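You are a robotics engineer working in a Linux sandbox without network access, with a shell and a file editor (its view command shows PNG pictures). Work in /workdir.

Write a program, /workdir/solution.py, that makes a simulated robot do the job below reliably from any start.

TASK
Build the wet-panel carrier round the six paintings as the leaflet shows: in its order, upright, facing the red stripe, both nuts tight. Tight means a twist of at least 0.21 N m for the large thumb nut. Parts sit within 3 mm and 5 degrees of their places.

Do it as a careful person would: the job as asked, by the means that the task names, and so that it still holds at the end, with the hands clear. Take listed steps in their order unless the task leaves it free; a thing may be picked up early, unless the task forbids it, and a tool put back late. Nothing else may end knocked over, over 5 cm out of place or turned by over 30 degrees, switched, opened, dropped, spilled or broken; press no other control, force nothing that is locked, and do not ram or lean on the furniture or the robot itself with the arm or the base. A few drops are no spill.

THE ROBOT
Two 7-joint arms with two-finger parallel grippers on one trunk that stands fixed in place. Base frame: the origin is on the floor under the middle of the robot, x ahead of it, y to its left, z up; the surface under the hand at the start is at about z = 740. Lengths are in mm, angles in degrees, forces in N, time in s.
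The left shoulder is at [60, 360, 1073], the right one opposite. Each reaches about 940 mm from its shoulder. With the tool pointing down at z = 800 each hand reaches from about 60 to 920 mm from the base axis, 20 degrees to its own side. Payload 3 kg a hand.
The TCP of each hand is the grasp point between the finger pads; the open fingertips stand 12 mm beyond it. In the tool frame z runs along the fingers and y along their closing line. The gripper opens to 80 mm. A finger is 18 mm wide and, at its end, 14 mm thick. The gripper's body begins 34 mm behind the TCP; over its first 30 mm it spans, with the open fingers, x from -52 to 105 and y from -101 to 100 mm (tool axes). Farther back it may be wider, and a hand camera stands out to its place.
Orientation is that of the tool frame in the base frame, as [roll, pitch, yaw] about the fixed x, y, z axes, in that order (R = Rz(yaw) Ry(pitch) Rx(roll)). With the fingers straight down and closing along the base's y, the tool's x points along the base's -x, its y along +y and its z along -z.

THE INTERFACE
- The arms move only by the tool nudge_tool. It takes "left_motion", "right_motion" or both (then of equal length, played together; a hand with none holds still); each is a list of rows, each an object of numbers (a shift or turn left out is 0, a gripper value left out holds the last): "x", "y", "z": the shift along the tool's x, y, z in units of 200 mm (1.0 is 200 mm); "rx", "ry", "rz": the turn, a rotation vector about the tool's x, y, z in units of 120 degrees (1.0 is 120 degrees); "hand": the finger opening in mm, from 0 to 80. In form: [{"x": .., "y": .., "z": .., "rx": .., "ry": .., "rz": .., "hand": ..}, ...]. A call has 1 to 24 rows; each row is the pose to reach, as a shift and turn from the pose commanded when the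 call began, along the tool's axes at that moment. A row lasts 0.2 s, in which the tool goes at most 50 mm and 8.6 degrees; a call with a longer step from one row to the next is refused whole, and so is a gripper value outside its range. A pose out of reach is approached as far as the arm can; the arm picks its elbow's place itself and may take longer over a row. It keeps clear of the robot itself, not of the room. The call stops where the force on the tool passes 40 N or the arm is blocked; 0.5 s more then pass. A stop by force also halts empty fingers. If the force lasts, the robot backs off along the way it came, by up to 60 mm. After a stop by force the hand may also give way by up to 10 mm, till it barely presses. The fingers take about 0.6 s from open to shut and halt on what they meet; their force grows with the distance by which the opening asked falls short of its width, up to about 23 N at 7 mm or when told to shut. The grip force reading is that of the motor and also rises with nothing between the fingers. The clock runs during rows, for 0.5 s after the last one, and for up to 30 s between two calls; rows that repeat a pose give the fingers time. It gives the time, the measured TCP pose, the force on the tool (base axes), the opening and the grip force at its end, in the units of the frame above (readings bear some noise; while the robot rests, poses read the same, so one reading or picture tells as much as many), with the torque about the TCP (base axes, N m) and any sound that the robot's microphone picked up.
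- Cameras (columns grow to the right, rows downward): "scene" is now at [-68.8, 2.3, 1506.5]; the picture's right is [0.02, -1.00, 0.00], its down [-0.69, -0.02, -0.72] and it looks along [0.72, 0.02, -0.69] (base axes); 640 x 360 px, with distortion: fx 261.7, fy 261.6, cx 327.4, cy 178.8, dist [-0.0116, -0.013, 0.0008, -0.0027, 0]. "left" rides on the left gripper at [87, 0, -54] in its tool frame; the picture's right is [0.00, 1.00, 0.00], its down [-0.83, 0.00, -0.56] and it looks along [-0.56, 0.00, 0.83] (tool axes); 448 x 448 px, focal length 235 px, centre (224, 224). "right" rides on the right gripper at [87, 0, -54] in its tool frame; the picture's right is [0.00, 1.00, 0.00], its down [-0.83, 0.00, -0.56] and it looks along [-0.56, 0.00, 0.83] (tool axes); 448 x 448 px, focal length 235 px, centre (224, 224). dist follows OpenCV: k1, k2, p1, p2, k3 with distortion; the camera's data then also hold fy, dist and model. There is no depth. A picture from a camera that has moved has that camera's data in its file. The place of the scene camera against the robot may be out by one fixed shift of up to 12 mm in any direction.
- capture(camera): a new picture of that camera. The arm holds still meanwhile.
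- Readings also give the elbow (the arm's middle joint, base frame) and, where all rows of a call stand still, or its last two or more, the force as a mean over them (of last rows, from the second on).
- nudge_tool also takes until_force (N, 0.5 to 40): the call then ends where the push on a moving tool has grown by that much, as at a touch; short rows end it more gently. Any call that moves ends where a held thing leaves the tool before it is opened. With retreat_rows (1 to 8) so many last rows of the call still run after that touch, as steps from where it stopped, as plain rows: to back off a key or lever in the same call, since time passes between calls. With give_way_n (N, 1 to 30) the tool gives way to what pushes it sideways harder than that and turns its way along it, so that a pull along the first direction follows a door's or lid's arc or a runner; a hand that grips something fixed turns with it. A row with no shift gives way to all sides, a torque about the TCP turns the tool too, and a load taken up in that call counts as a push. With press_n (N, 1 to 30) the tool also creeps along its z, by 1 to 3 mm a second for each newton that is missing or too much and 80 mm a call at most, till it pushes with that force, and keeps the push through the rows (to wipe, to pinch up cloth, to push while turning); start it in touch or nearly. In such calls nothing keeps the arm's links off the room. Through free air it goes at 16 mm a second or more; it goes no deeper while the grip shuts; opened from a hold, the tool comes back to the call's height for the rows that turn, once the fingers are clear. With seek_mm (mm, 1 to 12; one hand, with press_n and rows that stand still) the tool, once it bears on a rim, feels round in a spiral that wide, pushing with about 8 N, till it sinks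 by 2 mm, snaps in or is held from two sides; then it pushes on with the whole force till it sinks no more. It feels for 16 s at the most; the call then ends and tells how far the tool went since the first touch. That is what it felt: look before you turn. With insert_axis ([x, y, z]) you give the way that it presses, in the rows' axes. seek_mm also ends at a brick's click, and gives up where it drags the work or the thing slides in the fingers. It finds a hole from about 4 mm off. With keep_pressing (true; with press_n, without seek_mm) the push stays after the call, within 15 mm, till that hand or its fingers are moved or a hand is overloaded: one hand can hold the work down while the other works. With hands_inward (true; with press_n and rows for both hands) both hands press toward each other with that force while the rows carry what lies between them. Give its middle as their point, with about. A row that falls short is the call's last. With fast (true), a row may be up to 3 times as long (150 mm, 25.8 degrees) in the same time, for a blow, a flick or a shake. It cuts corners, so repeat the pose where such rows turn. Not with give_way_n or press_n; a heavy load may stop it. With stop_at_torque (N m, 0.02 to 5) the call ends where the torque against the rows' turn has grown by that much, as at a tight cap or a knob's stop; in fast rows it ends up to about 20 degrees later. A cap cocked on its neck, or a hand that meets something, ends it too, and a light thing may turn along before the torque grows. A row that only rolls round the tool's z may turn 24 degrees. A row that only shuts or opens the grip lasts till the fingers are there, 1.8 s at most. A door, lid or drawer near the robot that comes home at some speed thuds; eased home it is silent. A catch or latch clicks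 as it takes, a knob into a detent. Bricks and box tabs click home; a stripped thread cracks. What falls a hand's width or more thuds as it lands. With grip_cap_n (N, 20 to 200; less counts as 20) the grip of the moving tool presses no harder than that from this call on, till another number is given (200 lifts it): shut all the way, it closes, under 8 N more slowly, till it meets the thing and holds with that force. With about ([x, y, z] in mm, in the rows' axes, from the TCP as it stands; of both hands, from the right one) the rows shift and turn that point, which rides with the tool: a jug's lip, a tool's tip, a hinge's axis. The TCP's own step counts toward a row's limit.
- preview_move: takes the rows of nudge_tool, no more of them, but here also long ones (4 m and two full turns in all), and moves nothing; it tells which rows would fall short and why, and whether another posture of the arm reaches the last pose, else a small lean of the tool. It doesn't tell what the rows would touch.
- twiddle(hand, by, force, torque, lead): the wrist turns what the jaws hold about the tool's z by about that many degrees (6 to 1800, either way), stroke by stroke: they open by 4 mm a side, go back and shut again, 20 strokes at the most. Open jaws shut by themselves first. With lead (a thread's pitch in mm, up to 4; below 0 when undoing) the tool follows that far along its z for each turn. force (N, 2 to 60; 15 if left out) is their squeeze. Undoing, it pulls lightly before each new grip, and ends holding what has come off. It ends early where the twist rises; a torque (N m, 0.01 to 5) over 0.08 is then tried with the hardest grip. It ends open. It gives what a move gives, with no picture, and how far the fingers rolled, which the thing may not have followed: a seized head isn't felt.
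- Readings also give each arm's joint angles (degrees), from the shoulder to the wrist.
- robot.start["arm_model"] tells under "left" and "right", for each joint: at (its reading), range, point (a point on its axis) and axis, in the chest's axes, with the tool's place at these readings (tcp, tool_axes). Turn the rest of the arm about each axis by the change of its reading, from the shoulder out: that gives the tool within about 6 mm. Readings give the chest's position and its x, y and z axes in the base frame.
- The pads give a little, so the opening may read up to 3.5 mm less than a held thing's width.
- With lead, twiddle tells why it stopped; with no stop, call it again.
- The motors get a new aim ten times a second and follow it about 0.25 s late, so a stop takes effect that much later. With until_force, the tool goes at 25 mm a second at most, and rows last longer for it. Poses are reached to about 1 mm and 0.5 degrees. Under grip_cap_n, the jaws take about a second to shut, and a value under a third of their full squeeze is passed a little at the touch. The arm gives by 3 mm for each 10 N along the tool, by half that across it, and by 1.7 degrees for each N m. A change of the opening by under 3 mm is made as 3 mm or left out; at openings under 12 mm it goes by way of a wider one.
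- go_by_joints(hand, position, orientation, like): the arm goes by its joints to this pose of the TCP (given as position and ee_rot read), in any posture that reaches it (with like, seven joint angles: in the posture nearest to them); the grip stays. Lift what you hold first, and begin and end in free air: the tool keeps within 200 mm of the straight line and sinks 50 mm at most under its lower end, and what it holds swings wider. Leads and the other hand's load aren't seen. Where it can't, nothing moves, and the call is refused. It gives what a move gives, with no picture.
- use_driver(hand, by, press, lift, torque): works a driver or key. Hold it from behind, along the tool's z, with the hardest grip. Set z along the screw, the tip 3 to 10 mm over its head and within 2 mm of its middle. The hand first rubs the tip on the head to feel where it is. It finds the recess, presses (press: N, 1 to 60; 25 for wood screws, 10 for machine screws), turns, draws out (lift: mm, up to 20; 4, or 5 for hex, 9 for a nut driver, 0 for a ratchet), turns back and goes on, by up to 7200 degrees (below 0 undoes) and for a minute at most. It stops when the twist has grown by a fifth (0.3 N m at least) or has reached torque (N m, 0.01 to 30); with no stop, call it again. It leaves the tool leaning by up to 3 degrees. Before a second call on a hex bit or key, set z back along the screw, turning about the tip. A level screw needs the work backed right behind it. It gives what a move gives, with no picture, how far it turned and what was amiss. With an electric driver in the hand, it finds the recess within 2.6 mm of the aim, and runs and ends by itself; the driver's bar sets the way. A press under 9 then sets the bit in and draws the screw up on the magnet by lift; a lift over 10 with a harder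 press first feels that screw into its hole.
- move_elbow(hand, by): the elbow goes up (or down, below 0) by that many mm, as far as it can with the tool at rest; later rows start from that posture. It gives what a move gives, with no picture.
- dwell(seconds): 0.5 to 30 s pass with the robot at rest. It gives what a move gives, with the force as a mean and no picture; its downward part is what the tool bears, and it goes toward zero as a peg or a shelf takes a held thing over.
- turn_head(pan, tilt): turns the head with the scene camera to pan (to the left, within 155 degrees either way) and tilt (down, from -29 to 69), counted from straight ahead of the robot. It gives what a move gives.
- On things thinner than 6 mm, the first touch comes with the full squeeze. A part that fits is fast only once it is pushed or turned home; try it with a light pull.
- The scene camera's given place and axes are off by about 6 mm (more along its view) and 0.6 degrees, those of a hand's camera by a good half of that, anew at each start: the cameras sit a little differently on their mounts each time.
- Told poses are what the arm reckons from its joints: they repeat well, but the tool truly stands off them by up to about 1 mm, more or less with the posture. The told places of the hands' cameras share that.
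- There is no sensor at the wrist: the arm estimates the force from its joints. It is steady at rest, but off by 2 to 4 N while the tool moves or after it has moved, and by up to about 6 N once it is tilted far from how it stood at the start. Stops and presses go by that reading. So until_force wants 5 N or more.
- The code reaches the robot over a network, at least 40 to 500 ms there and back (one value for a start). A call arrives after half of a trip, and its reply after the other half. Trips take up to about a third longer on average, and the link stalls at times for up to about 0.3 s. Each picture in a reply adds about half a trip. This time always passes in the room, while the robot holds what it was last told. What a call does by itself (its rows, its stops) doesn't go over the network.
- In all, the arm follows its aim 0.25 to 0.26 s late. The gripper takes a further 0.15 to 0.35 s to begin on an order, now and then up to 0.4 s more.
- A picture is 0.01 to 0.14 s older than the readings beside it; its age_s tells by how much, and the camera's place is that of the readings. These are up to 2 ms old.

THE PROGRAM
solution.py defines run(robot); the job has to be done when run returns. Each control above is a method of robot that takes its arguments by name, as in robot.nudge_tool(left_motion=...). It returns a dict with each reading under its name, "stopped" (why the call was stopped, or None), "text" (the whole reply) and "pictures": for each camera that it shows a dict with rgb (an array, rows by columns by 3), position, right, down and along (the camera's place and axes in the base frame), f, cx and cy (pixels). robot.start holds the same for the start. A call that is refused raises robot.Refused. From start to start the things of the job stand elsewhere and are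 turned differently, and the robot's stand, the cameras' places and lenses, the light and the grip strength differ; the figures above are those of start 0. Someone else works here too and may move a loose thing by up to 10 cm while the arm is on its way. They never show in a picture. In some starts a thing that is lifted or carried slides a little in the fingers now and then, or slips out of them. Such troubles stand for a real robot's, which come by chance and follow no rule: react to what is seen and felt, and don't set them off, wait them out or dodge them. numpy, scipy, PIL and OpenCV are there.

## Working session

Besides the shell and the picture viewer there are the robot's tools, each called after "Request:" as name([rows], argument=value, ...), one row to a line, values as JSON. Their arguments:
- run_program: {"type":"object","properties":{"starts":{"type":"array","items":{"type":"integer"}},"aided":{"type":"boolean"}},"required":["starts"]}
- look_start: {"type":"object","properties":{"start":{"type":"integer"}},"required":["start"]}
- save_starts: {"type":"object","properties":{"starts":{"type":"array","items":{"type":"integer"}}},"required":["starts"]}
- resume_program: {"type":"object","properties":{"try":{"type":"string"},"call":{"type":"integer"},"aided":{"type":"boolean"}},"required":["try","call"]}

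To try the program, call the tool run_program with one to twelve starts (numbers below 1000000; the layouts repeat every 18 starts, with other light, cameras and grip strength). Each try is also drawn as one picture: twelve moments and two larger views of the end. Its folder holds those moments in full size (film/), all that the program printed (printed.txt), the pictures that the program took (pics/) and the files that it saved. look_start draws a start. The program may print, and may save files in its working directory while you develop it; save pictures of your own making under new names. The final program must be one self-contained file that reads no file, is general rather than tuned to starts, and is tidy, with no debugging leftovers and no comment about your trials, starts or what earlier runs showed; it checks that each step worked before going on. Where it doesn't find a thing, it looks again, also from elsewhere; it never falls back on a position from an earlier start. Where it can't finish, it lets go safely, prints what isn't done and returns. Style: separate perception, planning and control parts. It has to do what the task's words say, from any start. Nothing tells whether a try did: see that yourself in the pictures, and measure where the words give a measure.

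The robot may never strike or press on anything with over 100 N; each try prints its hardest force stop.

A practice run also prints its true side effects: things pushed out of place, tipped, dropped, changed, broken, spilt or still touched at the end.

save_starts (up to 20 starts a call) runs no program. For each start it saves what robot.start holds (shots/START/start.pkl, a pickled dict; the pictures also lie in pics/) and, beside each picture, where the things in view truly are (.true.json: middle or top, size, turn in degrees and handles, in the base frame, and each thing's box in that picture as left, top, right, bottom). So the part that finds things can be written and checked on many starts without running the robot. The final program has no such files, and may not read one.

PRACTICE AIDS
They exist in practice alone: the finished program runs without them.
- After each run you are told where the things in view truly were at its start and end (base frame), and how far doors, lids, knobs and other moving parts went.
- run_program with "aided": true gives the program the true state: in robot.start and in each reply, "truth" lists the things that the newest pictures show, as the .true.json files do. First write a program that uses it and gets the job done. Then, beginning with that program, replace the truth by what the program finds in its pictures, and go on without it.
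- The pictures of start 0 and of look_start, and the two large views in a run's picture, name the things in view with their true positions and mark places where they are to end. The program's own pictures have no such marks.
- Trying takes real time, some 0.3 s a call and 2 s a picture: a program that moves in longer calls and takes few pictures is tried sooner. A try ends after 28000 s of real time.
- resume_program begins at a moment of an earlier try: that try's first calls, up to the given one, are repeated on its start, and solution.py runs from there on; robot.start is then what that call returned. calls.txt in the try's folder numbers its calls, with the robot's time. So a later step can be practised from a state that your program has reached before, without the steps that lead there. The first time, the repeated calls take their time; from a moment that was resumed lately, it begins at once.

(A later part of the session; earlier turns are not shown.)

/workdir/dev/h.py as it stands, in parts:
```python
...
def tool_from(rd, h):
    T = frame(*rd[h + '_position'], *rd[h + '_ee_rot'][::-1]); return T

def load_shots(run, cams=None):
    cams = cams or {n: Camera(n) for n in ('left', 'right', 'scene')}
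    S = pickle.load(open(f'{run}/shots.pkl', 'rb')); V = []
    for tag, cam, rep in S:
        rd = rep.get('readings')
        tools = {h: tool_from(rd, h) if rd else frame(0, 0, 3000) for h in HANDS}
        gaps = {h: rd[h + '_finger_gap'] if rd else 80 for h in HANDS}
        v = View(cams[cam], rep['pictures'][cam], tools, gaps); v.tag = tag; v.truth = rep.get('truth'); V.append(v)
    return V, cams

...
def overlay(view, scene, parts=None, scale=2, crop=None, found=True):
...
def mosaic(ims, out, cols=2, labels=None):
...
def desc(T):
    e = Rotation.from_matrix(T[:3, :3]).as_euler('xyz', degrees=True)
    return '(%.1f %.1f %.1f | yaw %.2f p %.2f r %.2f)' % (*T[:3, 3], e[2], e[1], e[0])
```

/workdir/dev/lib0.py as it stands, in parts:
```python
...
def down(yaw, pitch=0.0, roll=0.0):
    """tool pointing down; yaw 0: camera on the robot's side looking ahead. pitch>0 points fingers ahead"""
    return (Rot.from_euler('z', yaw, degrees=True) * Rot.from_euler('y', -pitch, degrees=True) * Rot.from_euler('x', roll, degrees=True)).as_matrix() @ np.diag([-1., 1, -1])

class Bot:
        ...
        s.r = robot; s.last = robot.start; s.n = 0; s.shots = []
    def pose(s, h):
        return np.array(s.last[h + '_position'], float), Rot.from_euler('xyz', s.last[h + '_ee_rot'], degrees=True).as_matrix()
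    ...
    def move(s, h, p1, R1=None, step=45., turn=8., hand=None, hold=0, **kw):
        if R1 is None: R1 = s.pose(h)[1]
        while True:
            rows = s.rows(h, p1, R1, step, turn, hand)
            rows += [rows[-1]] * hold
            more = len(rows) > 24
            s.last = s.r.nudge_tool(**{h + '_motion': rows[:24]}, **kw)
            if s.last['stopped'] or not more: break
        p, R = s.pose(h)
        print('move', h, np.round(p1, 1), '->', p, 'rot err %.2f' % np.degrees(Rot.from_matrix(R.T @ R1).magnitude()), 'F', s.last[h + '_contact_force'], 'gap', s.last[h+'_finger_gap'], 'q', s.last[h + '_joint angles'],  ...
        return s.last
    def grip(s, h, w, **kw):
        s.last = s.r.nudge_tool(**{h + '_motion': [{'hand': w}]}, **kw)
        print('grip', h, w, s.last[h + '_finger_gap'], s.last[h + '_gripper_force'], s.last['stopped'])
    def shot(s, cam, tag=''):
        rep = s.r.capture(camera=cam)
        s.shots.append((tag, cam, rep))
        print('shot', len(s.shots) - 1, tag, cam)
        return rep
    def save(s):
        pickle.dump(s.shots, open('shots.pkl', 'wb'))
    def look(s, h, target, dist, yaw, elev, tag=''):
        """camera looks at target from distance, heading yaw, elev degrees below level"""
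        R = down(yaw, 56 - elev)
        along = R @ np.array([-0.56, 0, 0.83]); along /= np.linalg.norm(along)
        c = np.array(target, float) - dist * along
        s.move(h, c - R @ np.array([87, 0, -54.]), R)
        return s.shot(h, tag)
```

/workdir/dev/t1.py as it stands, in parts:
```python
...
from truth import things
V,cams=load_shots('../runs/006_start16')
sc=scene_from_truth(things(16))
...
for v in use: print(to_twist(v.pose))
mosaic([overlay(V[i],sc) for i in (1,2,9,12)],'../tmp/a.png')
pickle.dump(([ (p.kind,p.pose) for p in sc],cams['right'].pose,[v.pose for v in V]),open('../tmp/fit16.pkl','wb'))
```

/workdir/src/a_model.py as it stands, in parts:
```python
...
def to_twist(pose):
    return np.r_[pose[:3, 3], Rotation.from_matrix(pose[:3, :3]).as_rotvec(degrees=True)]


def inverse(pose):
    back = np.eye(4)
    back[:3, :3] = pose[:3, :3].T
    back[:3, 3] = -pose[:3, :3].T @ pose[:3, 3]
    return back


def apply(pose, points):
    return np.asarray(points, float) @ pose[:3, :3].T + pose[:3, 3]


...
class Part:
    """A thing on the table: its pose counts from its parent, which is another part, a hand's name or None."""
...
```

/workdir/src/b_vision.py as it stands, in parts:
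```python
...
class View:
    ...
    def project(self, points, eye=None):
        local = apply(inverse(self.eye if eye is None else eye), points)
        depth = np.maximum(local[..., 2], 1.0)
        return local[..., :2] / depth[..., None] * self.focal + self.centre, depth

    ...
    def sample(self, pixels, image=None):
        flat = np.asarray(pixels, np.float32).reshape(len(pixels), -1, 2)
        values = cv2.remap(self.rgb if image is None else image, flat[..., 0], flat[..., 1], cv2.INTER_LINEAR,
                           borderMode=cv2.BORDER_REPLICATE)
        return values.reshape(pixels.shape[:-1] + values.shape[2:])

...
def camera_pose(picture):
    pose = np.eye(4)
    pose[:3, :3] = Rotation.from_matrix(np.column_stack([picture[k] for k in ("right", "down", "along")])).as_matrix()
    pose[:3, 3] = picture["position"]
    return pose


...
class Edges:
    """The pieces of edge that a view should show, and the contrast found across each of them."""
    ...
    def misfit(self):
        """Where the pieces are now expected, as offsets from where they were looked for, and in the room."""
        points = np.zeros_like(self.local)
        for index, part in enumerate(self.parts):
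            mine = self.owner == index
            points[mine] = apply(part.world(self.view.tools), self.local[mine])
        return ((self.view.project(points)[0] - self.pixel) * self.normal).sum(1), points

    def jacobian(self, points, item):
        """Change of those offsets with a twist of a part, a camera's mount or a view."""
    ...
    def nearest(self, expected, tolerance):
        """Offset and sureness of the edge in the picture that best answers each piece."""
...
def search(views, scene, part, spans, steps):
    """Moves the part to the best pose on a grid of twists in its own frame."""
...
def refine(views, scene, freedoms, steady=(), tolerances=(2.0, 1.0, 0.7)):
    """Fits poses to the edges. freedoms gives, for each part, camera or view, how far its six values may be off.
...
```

View /workdir/tmp/a.png

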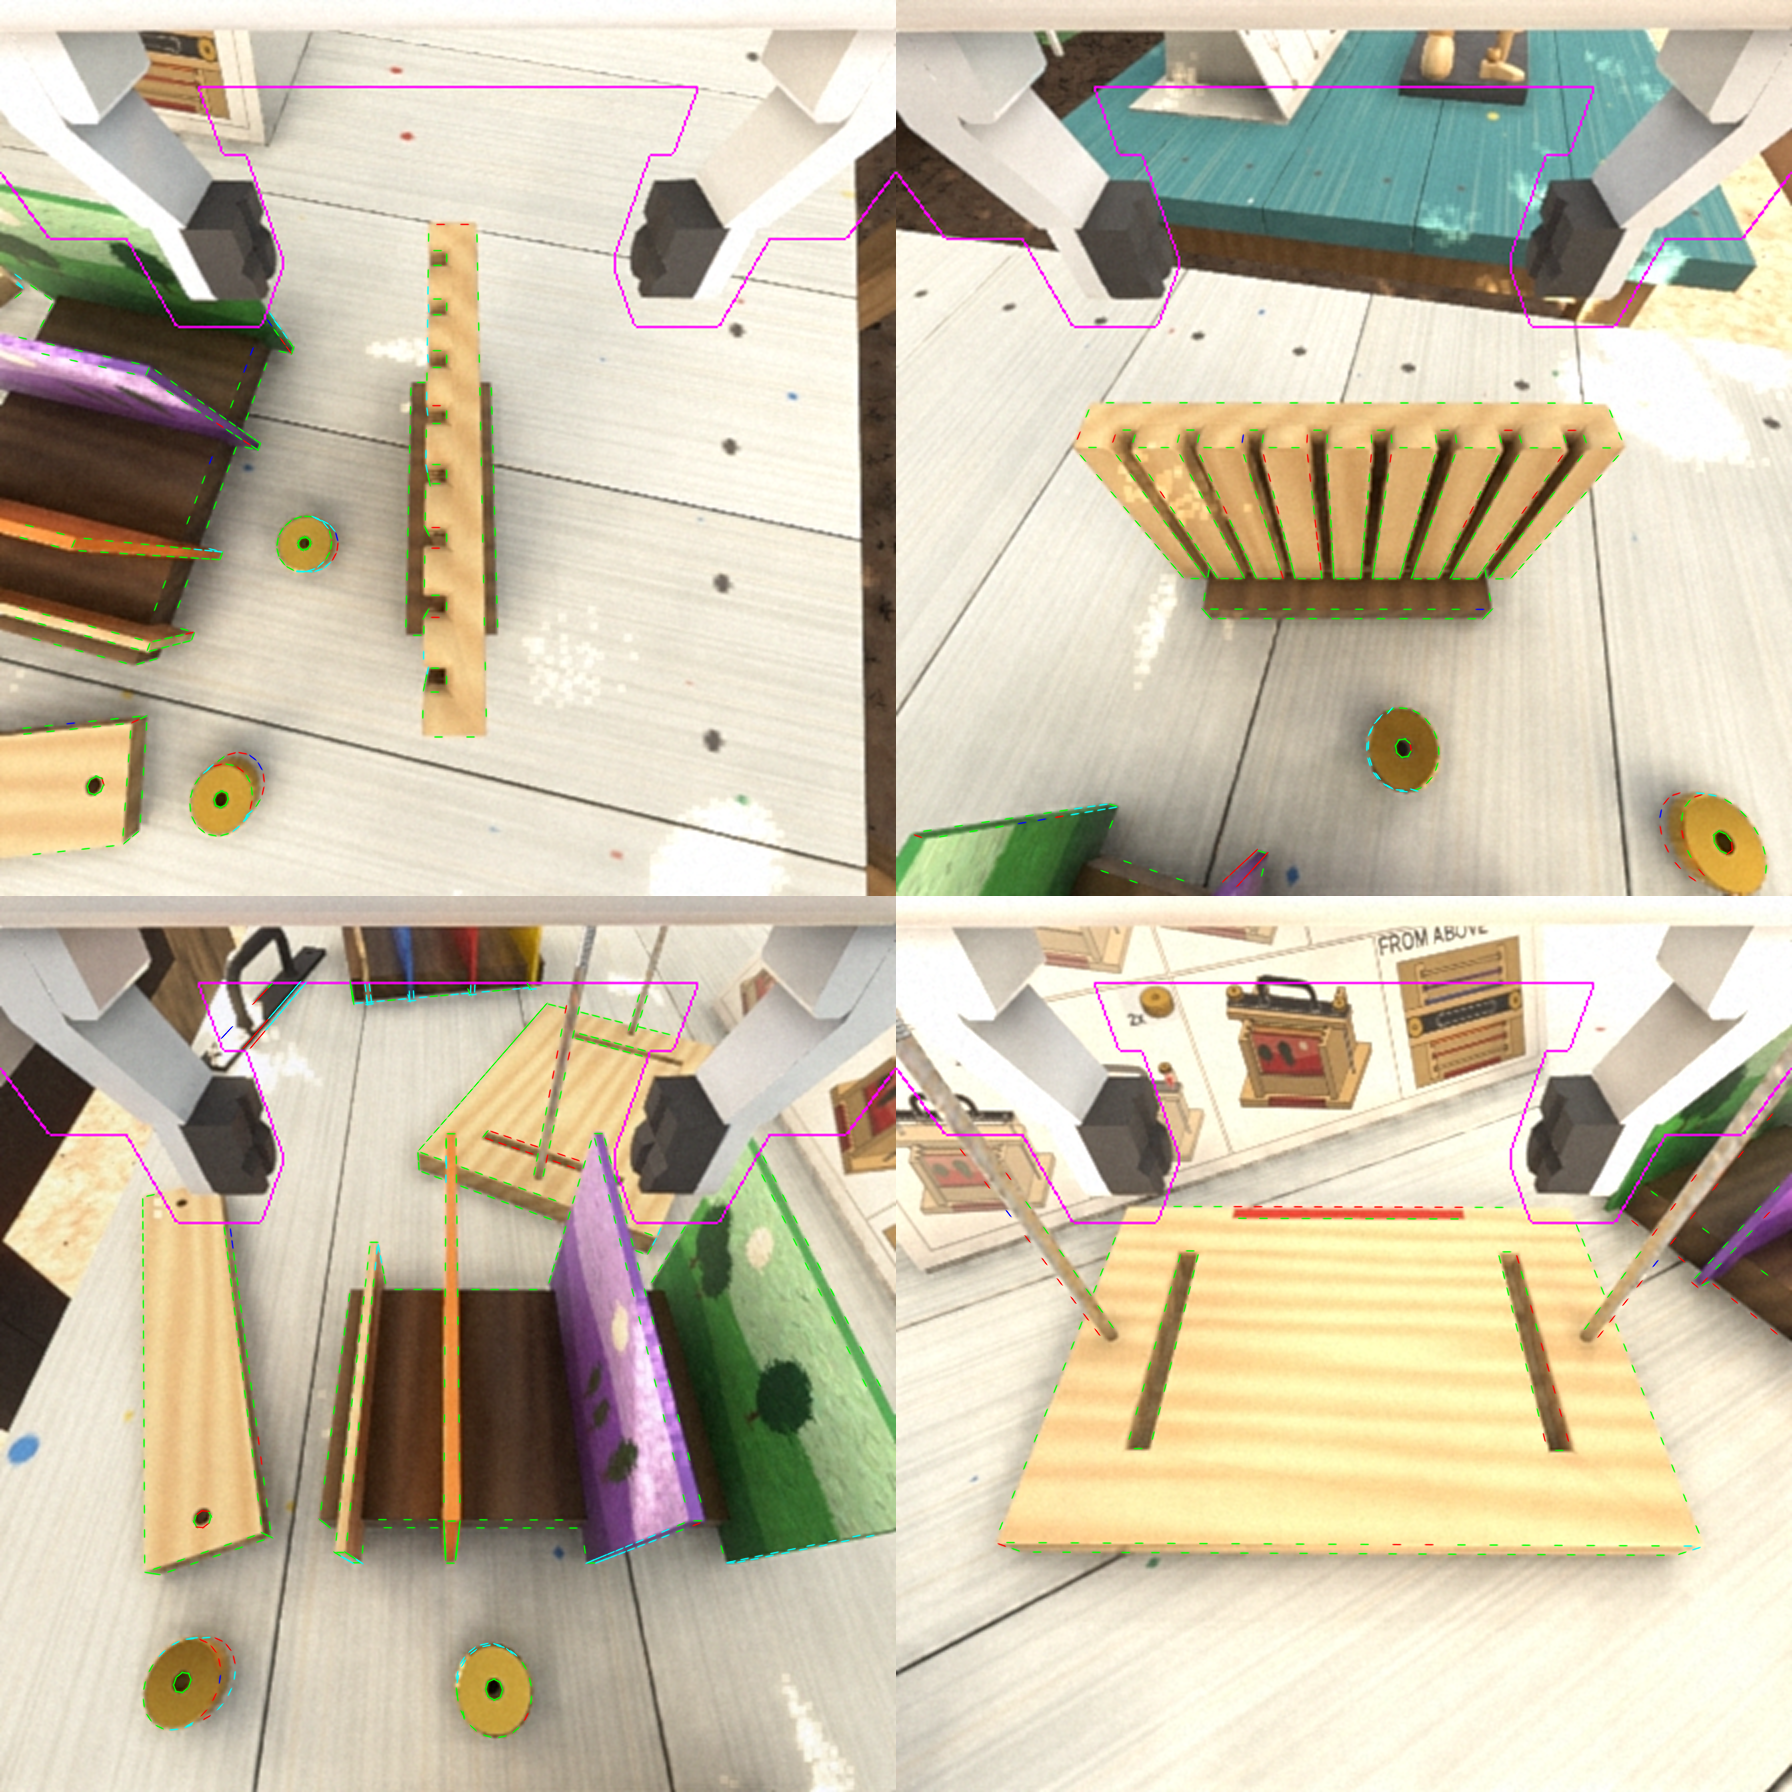

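```bash
cd /workdir/dev; cat >> h.py <<'E'

def edge_report(views, scene, part, select, axis, tol=2.5, label=''):
    """least-squares offset (mm) along a local axis of the pieces chosen by select(local points, normals)"""
    A = []; B = []
    for v in views:
        e = Edges(v, [part], scene, 8)
        if not len(e.pixel): continue
        f, s = e.nearest(np.zeros(len(e.pixel)), tol)
        J = e.jacobian(e.misfit()[1], part)[:, :3]
        ax = axis(e.local) if callable(axis) else np.array(axis, float)
        j = (J * ax).sum(1)
        m = select(e.local) & (s > 0.5) & (e.weight > 0.16) & (abs(j) > 0.5 * np.linalg.norm(J, axis=1))
        A += list(j[m]); B += list(f[m])
    A = np.array(A); B = np.array(B)
    if len(A): print('%-22s n=%3d median %.2f  iqr %.2f' % (label, len(A), np.median(B / A), np.subtract(*np.percentile(B / A, [75, 25]))))
    else: print(label, 'none')
E
cat > t2.py <<'E'
from h import *
S=pickle.load(open('../runs/009_start3/shots.pkl','rb'))
for tag,cam,rep in S[1:]:
    print(cam,desc(inverse(tool_from(rep['readings'],cam))@camera_pose(rep['pictures'][cam])))
V,cams=load_shots('../runs/006_start16')
P,c,vp=pickle.load(open('../tmp/fit16.pkl','rb'))
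sc=[Part(k,p) for k,p in P]; cams['right'].pose=c
for v,p in zip(V,vp): v.pose=p
use=[V[i] for i in (0,1,2,3,4,7,8,9,10,11,12,13)]
F=sc[0]; sx=lambda L: np.sign(L[:,:1])*X; sy=lambda L: np.sign(L[:,1:2])*Y
near=lambda a,b,t=0.05: abs(a-b)<t
fv=V[10:14]
edge_report(fv,sc,F,lambda L: near(abs(L[:,0]),116)&near(L[:,2],16),sx,label='floor end')
edge_report(fv,sc,F,lambda L: near(abs(L[:,1]),83)&near(L[:,2],16),sy,label='floor side')
edge_report(fv,sc,F,lambda L: near(abs(L[:,0]),81.3),sx,label='mortise outer 81.3')
edge_report(fv,sc,F,lambda L: near(abs(L[:,0]),72.7),sx,label='mortise inner 72.7')
edge_report(fv,sc,F,lambda L: near(abs(L[:,1]),50.5),sy,label='mortise end 50.5')
edge_report(fv,sc,F,lambda L: near(L[:,1],-74),Y,label='stripe -74')
edge_report(fv[:3],sc,F,lambda L: (L[:,2]>18)&(abs(L[:,0])>103),sx,label='rod outer')
edge_report(fv[:3],sc,F,lambda L: (L[:,2]>18)&(abs(L[:,0])<101),sx,label='rod inner')
W=sc[5]; wv=V[:5]
edge_report(wv,sc,W,lambda L: near(L[:,0],-8),X,label='wall back')
edge_report(wv,sc,W,lambda L: near(L[:,0],8)&near(L[:,2],108),X,label='wall front')
edge_report(wv[:2],sc,W,lambda L: near(L[:,0],2),X,label='groove root 2')
edge_report(wv,sc,W,lambda L: near(abs(L[:,1]),76),sy,label='wall end')
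for nm,m in (('top',lambda L:near(L[:,2],108)),('face',lambda L:(L[:,2]<107)&(L[:,2]>1))):
  edge_report(wv,sc,W,lambda L: m(L)&(abs(L[:,1:2]-(GROOVE_Y+2.8))<.05).any(1),Y,label='groove + '+nm)
  edge_report(wv,sc,W,lambda L: m(L)&(abs(L[:,1:2]-(GROOVE_Y-2.8))<.05).any(1),Y,label='groove - '+nm)
B=sc[15]
hole=lambda L: (abs(L[:,1])<5)&(abs(abs(L[:,0])-102)<5)
edge_report([V[7]],sc,B,lambda L: hole(L)&(abs(L[:,0])>102),sx,label='hole outer')
edge_report([V[7]],sc,B,lambda L: hole(L)&(abs(L[:,0])<102),sx,label='hole inner')
edge_report([V[7]],sc,B,hole,sy,label='hole side')
edge_report([V[7]],sc,B,lambda L: near(abs(L[:,0]),116),sx,label='bar end')
edge_report([V[7]],sc,B,lambda L: near(abs(L[:,1]),24),sy,label='bar side')
Pn=sc[13]
edge_report([V[9]],sc,Pn,lambda L: near(L[:,2],100),sy,label='painting thick')
H=sc[16]; lv=V[14:16]
search(lv,sc,H,(6,6,0,0,0,2),(1,1,1,1,1,.5)); refine(lv,sc,{H:(3,3,0,0,0,2),cams['left']:(3,3,3,.3,.3,.3)})
print(desc(H.pose),to_twist(cams['left'].pose))
edge_report(lv,sc,H,lambda L: hole(L)&(abs(L[:,0])>102),sx,label='hole outer')
edge_report(lv,sc,H,lambda L: hole(L)&(abs(L[:,0])<102),sx,label='hole inner')
edge_report(lv,sc,H,hole,sy,label='hole side')
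edge_report(lv,sc,H,lambda L: L[:,2]>30,sy,label='grip radius')
edge_report(lv[1:],sc,H,lambda L: near(L[:,2],5)&~hole(L),Z,label='plate top')
edge_report(lv[1:],sc,H,lambda L: near(L[:,2],0),Z,label='plate bottom')
ims=[overlay(V[15],sc,[H],4,(50,170,400,300)),overlay(V[6],sc,[sc[17],sc[18]],4,(100,70,450,270)), overlay(V[1],sc,[],4,(50,230,400,420))]
mosaic(ims,'../tmp/a.png',1)
E
python3 t2.py
```

```text
left (86.4 -0.3 -53.3 | yaw 90.08 p 0.03 r -34.24)
left (86.8 -0.0 -54.0 | yaw 90.05 p 0.02 r -34.24)
left (86.9 0.1 -54.0 | yaw 90.07 p 0.01 r -34.19)
left (87.3 0.4 -53.5 | yaw 90.12 p 0.13 r -34.21)
left (86.5 0.0 -54.0 | yaw 90.15 p 0.03 r -34.20)
left (86.7 0.4 -54.3 | yaw 90.15 p -0.06 r -34.24)
right (87.0 0.0 -53.6 | yaw 90.07 p -0.01 r -34.27)
right (86.5 0.2 -53.7 | yaw 90.02 p 0.02 r -34.22)
right (86.7 0.3 -53.4 | yaw 90.14 p 0.08 r -34.26)
right (87.1 0.0 -53.2 | yaw 90.07 p 0.02 r -34.20)
right (87.0 -0.7 -54.0 | yaw 90.14 p 0.17 r -34.10)
right (87.1 -0.5 -52.4 | yaw 90.00 p 0.01 r -34.32)
floor end              n= 97 median -0.34  iqr 0.44
floor side             n=167 median -0.07  iqr 1.74
mortise outer 81.3     n= 78 median 0.67  iqr 0.51
mortise inner 72.7     n= 78 median 0.49  iqr 0.48
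mortise end 50.5       n= 16 median -0.60  iqr 0.74
stripe -74             n= 44 median 0.02  iqr 0.10
rod outer              n= 37 median -1.20  iqr 0.50
rod inner              n= 30 median -0.49  iqr 0.26
wall back              n= 80 median -0.02  iqr 0.10
wall front             n= 63 median 0.07  iqr 0.25
groove root 2          n= 16 median 0.09  iqr 0.18
wall end               n= 58 median 0.03  iqr 0.27
groove + top           n= 37 median 0.26  iqr 0.41
groove - top           n= 37 median 0.25  iqr 0.96
groove + face          n=162 median -0.39  iqr 0.38
groove - face          n=160 median 0.61  iqr 0.48
hole outer             n=  4 median -0.88  iqr 0.04
hole inner             n=  4 median -0.87  iqr 0.10
hole side              n=  8 median -0.08  iqr 0.68
bar end                n= 10 median 0.07  iqr 0.04
bar side               n= 44 median 0.02  iqr 0.09
painting thick         n= 26 median 0.12  iqr 0.32
(354.2 222.2 740.0 | yaw 75.06 p 0.00 r 0.00) [-0.01  1.56  1.53 -0.34  0.02 -0.05]
hole outer             n=  8 median -0.14  iqr 0.83
hole inner             n=  8 median -0.42  iqr 1.19
hole side              n= 16 median 0.30  iqr 0.65
grip radius            n= 28 median -0.33  iqr 2.13
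plate top              n= 44 median -0.01  iqr 4.11
plate bottom none
```

View /workdir/tmp/a.png

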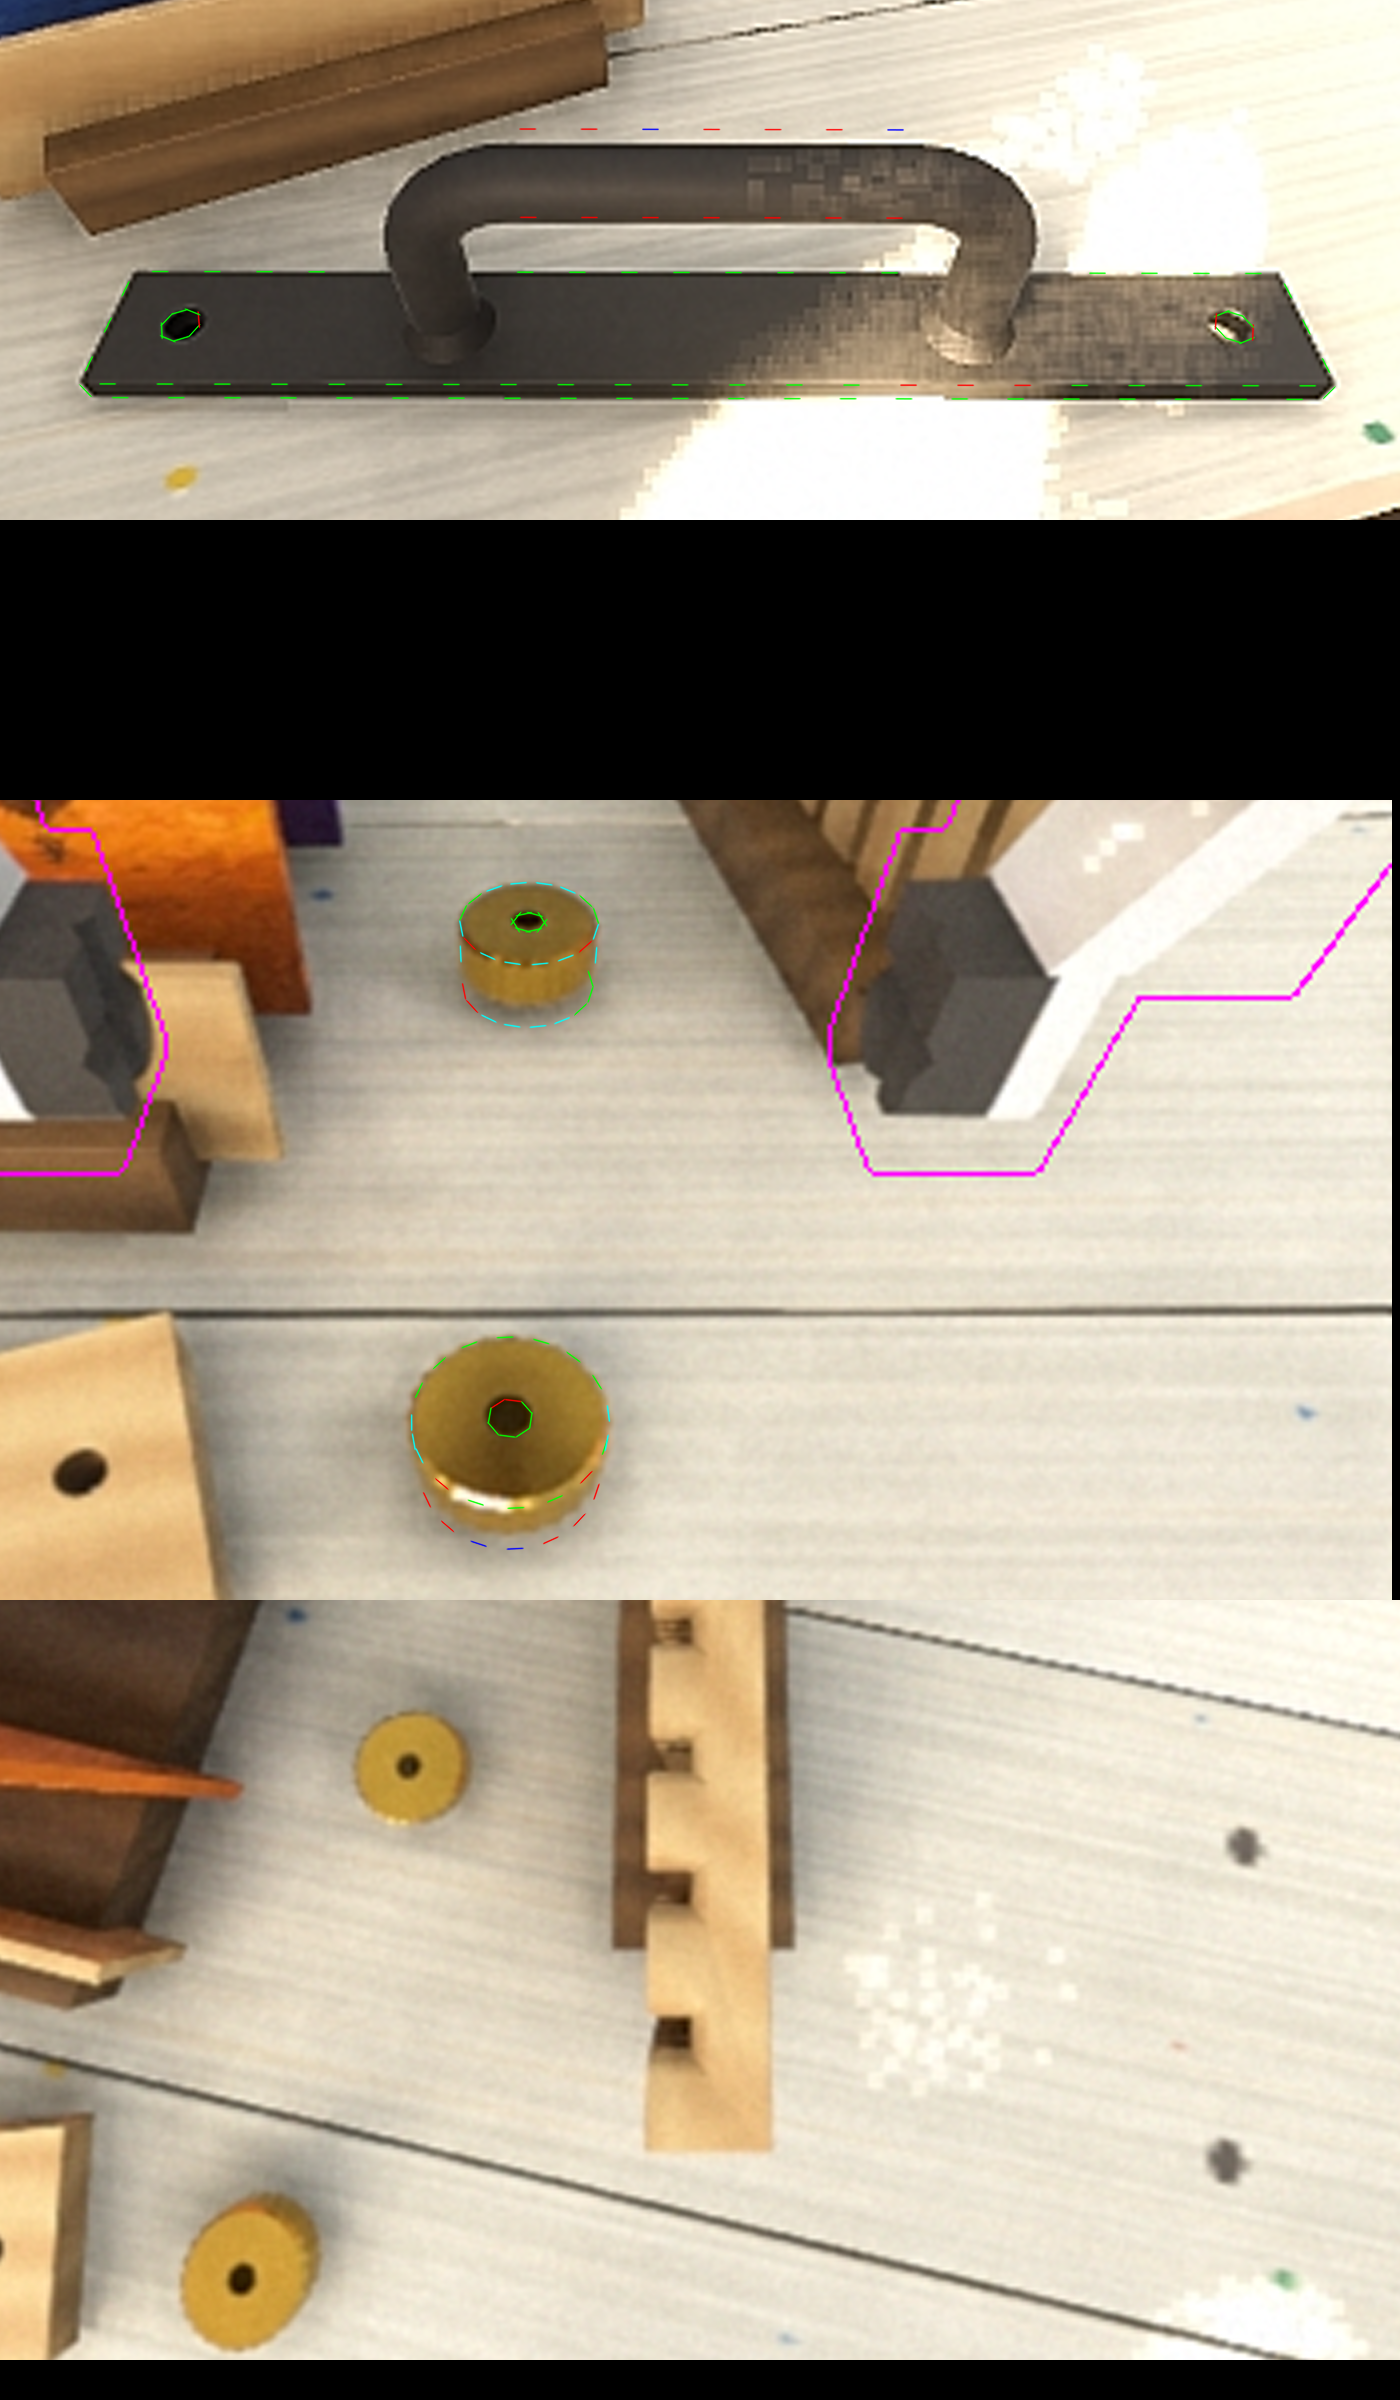

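```bash
cd /workdir; python3 - <<'E'
import re
s=open('dev/lib0.py').read()
s=s.replace("        print('move', h,","        s.log('move', h,").replace("        print('grip'","        s.log('grip'").replace("        print('shot', len(s.shots) - 1, tag, cam)\n","")
s=s.replace("    def pose(s, h):","    def log(s, *a):\n        open('log.txt', 'a').write(' '.join(map(str, a)) + '\\n')\n    def pose(s, h):")
s=s.replace("        rep = s.r.capture(camera=cam)\n","        s.last = s.r.dwell(seconds=0.5)\n        rep = s.r.capture(camera=cam)\n        rep['readings'] = {k: v for k, v in s.last.items() if k not in ('pictures', 'truth', 'text')}\n")
open('dev/lib0.py','w').write(s)
E
cat > dev/e1.py <<'E'
def run(robot):
    b = Bot(robot)
    b.move('left', [450, 450, 1120], down(0))
    b.move('right', [500, -100, 1080], down(0), hand=20)
    for yaw in (0, 45, 90, 135, 180, -90):
        if yaw == -90: b.move('right', [500, -100, 1080], down(45))
        b.move('right', [500, -100, 1080], down(yaw if yaw > -90 else -80))
        b.look('left', [500, -100, 1130], 330, -90, 0, 'yaw %d' % yaw)
    b.save()
E
cat dev/lib0.py dev/e1.py > solution.py
```

```text
(no output)
```

Request:
run_program(starts=[8], aided=true)

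```text
start 8: the program ran to its end; ended at 39 s after 27 calls; force stops 0; side effects: none; picture: runs/010_start8/film.png
truly, at the start (base frame, mm): carrier floor middle [798.0, 53.0, 816.0], turned -175.0 degrees; grooved end wall middle [734.0, 507.0, 805.0], turned -107.0 degrees; plywood guard middle [684.0, 339.0, 763.0], turned -94.0 degrees; grooved end wall middle [706.0, -345.0, 805.0], turned 65.0 degrees; plywood guard middle [729.0, -156.0, 763.0], turned -88.0 degrees; landscape painting middle [829.0, -152.0, 795.0], turned -88.0 degrees; landscape painting middle [724.0, 336.0, 795.0], turned -94.0 degrees; landscape painting middle [889.0, -150.0, 795.0], turned -88.0 degrees; landscape painting middle [843.0, 327.0, 795.0], turned -94.0 degrees; landscape painting middle [769.0, -154.0, 795.0], turned -88.0 degrees; landscape painting middle [784.0, 332.0, 795.0], turned -94.0 degrees; clamping bar middle [563.0, 143.0, 746.0], turned -106.0 degrees; carrying handle middle [583.0, 482.0, 767.0], turned 88.0 degrees; large thumb nut middle [469.0, 74.0, 747.0], turned -99.0 degrees; large thumb nut middle [511.0, -41.0, 747.0], turned -62.0 degrees; mortised block middle [706.0, -345.0, 748.0], turned -115.0 degrees
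truly, at the end (base frame, mm): carrier floor middle [798.0, 53.0, 816.0], turned -175.0 degrees; grooved end wall middle [734.0, 507.0, 805.0], turned -107.0 degrees; plywood guard middle [684.0, 339.0, 763.0], turned -94.0 degrees; grooved end wall middle [706.0, -345.0, 805.0], turned 65.0 degrees; plywood guard middle [729.0, -156.0, 763.0], turned -88.0 degrees; landscape painting middle [829.0, -152.0, 795.0], turned -88.0 degrees; landscape painting middle [724.0, 336.0, 795.0], turned -94.0 degrees; landscape painting middle [889.0, -150.0, 795.0], turned -88.0 degrees; landscape painting middle [843.0, 327.0, 795.0], turned -94.0 degrees; landscape painting middle [769.0, -154.0, 795.0], turned -88.0 degrees; landscape painting middle [784.0, 332.0, 795.0], turned -94.0 degrees; clamping bar middle [563.0, 143.0, 746.0], turned -106.0 degrees; carrying handle middle [583.0, 482.0, 767.0], turned 88.0 degrees; large thumb nut middle [469.0, 74.0, 747.0], turned -99.0 degrees; large thumb nut middle [511.0, -41.0, 747.0], turned -62.0 degrees
```

```bash
cd /workdir/dev; cat > t3.py <<'E'
from h import *
S=pickle.load(open('../runs/010_start8/shots.pkl','rb'))
for tag,cam,rep in S[:3]:
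    print(cam,desc(inverse(tool_from(rep['readings'],cam))@camera_pose(rep['pictures'][cam])))
V,cams=load_shots('../runs/010_start8')
ims=[]
for i,ax in ((0,X),(4,X),(2,Y),(5,Y)):
    v=V[i]; T=v.tools['right']
    # rectify on the tool plane spanned by ax and z
    s=3; u=np.arange(-130,130,1/s); w=np.arange(-210,25,1/s)
    P=u[None,:,None]*ax+w[:,None,None]*Z
    px,_=v.project(apply(T,P)); im=np.clip(v.sample(px),0,255).astype(np.uint8).copy()
    for a in range(-120,130,20):
        cv2.line(im,(int((a+130)*s),0),(int((a+130)*s),im.shape[0]),(255,0,0) if a==0 else (0,255,0),1); cv2.putText(im,str(a),(int((a+130)*s)+2,im.shape[0]-4),0,.4,(255,255,0))
    for a in range(-200,25,20):
        cv2.line(im,(0,int((a+210)*s)),(im.shape[1],int((a+210)*s)),(255,0,0) if a==0 else (0,255,0),1); cv2.putText(im,str(a),(2,int((a+210)*s)-2),0,.4,(255,255,0))
    raw=np.clip(v.sample(px),0,255).astype(np.uint8)
    ims.append((0.35*im+0.65*raw).astype(np.uint8)); print(i,apply(inverse(T),v.eye[:3,3]))
mosaic(ims,'../tmp/a.png',2)
E
python3 t3.py
```

```text
left (86.1 0.1 -54.3 | yaw 90.02 p -0.00 r -34.25)
left (85.9 -0.2 -54.5 | yaw 90.03 p 0.03 r -34.24)
left (86.1 -0.1 -54.3 | yaw 90.04 p 0.02 r -34.25)
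0 [  0.88 330.2  -50.4 ]
4 [   0.11 -329.62  -52.25]
2 [-329.49    0.29  -50.23]
5 [325.01  57.59 -50.83]
```

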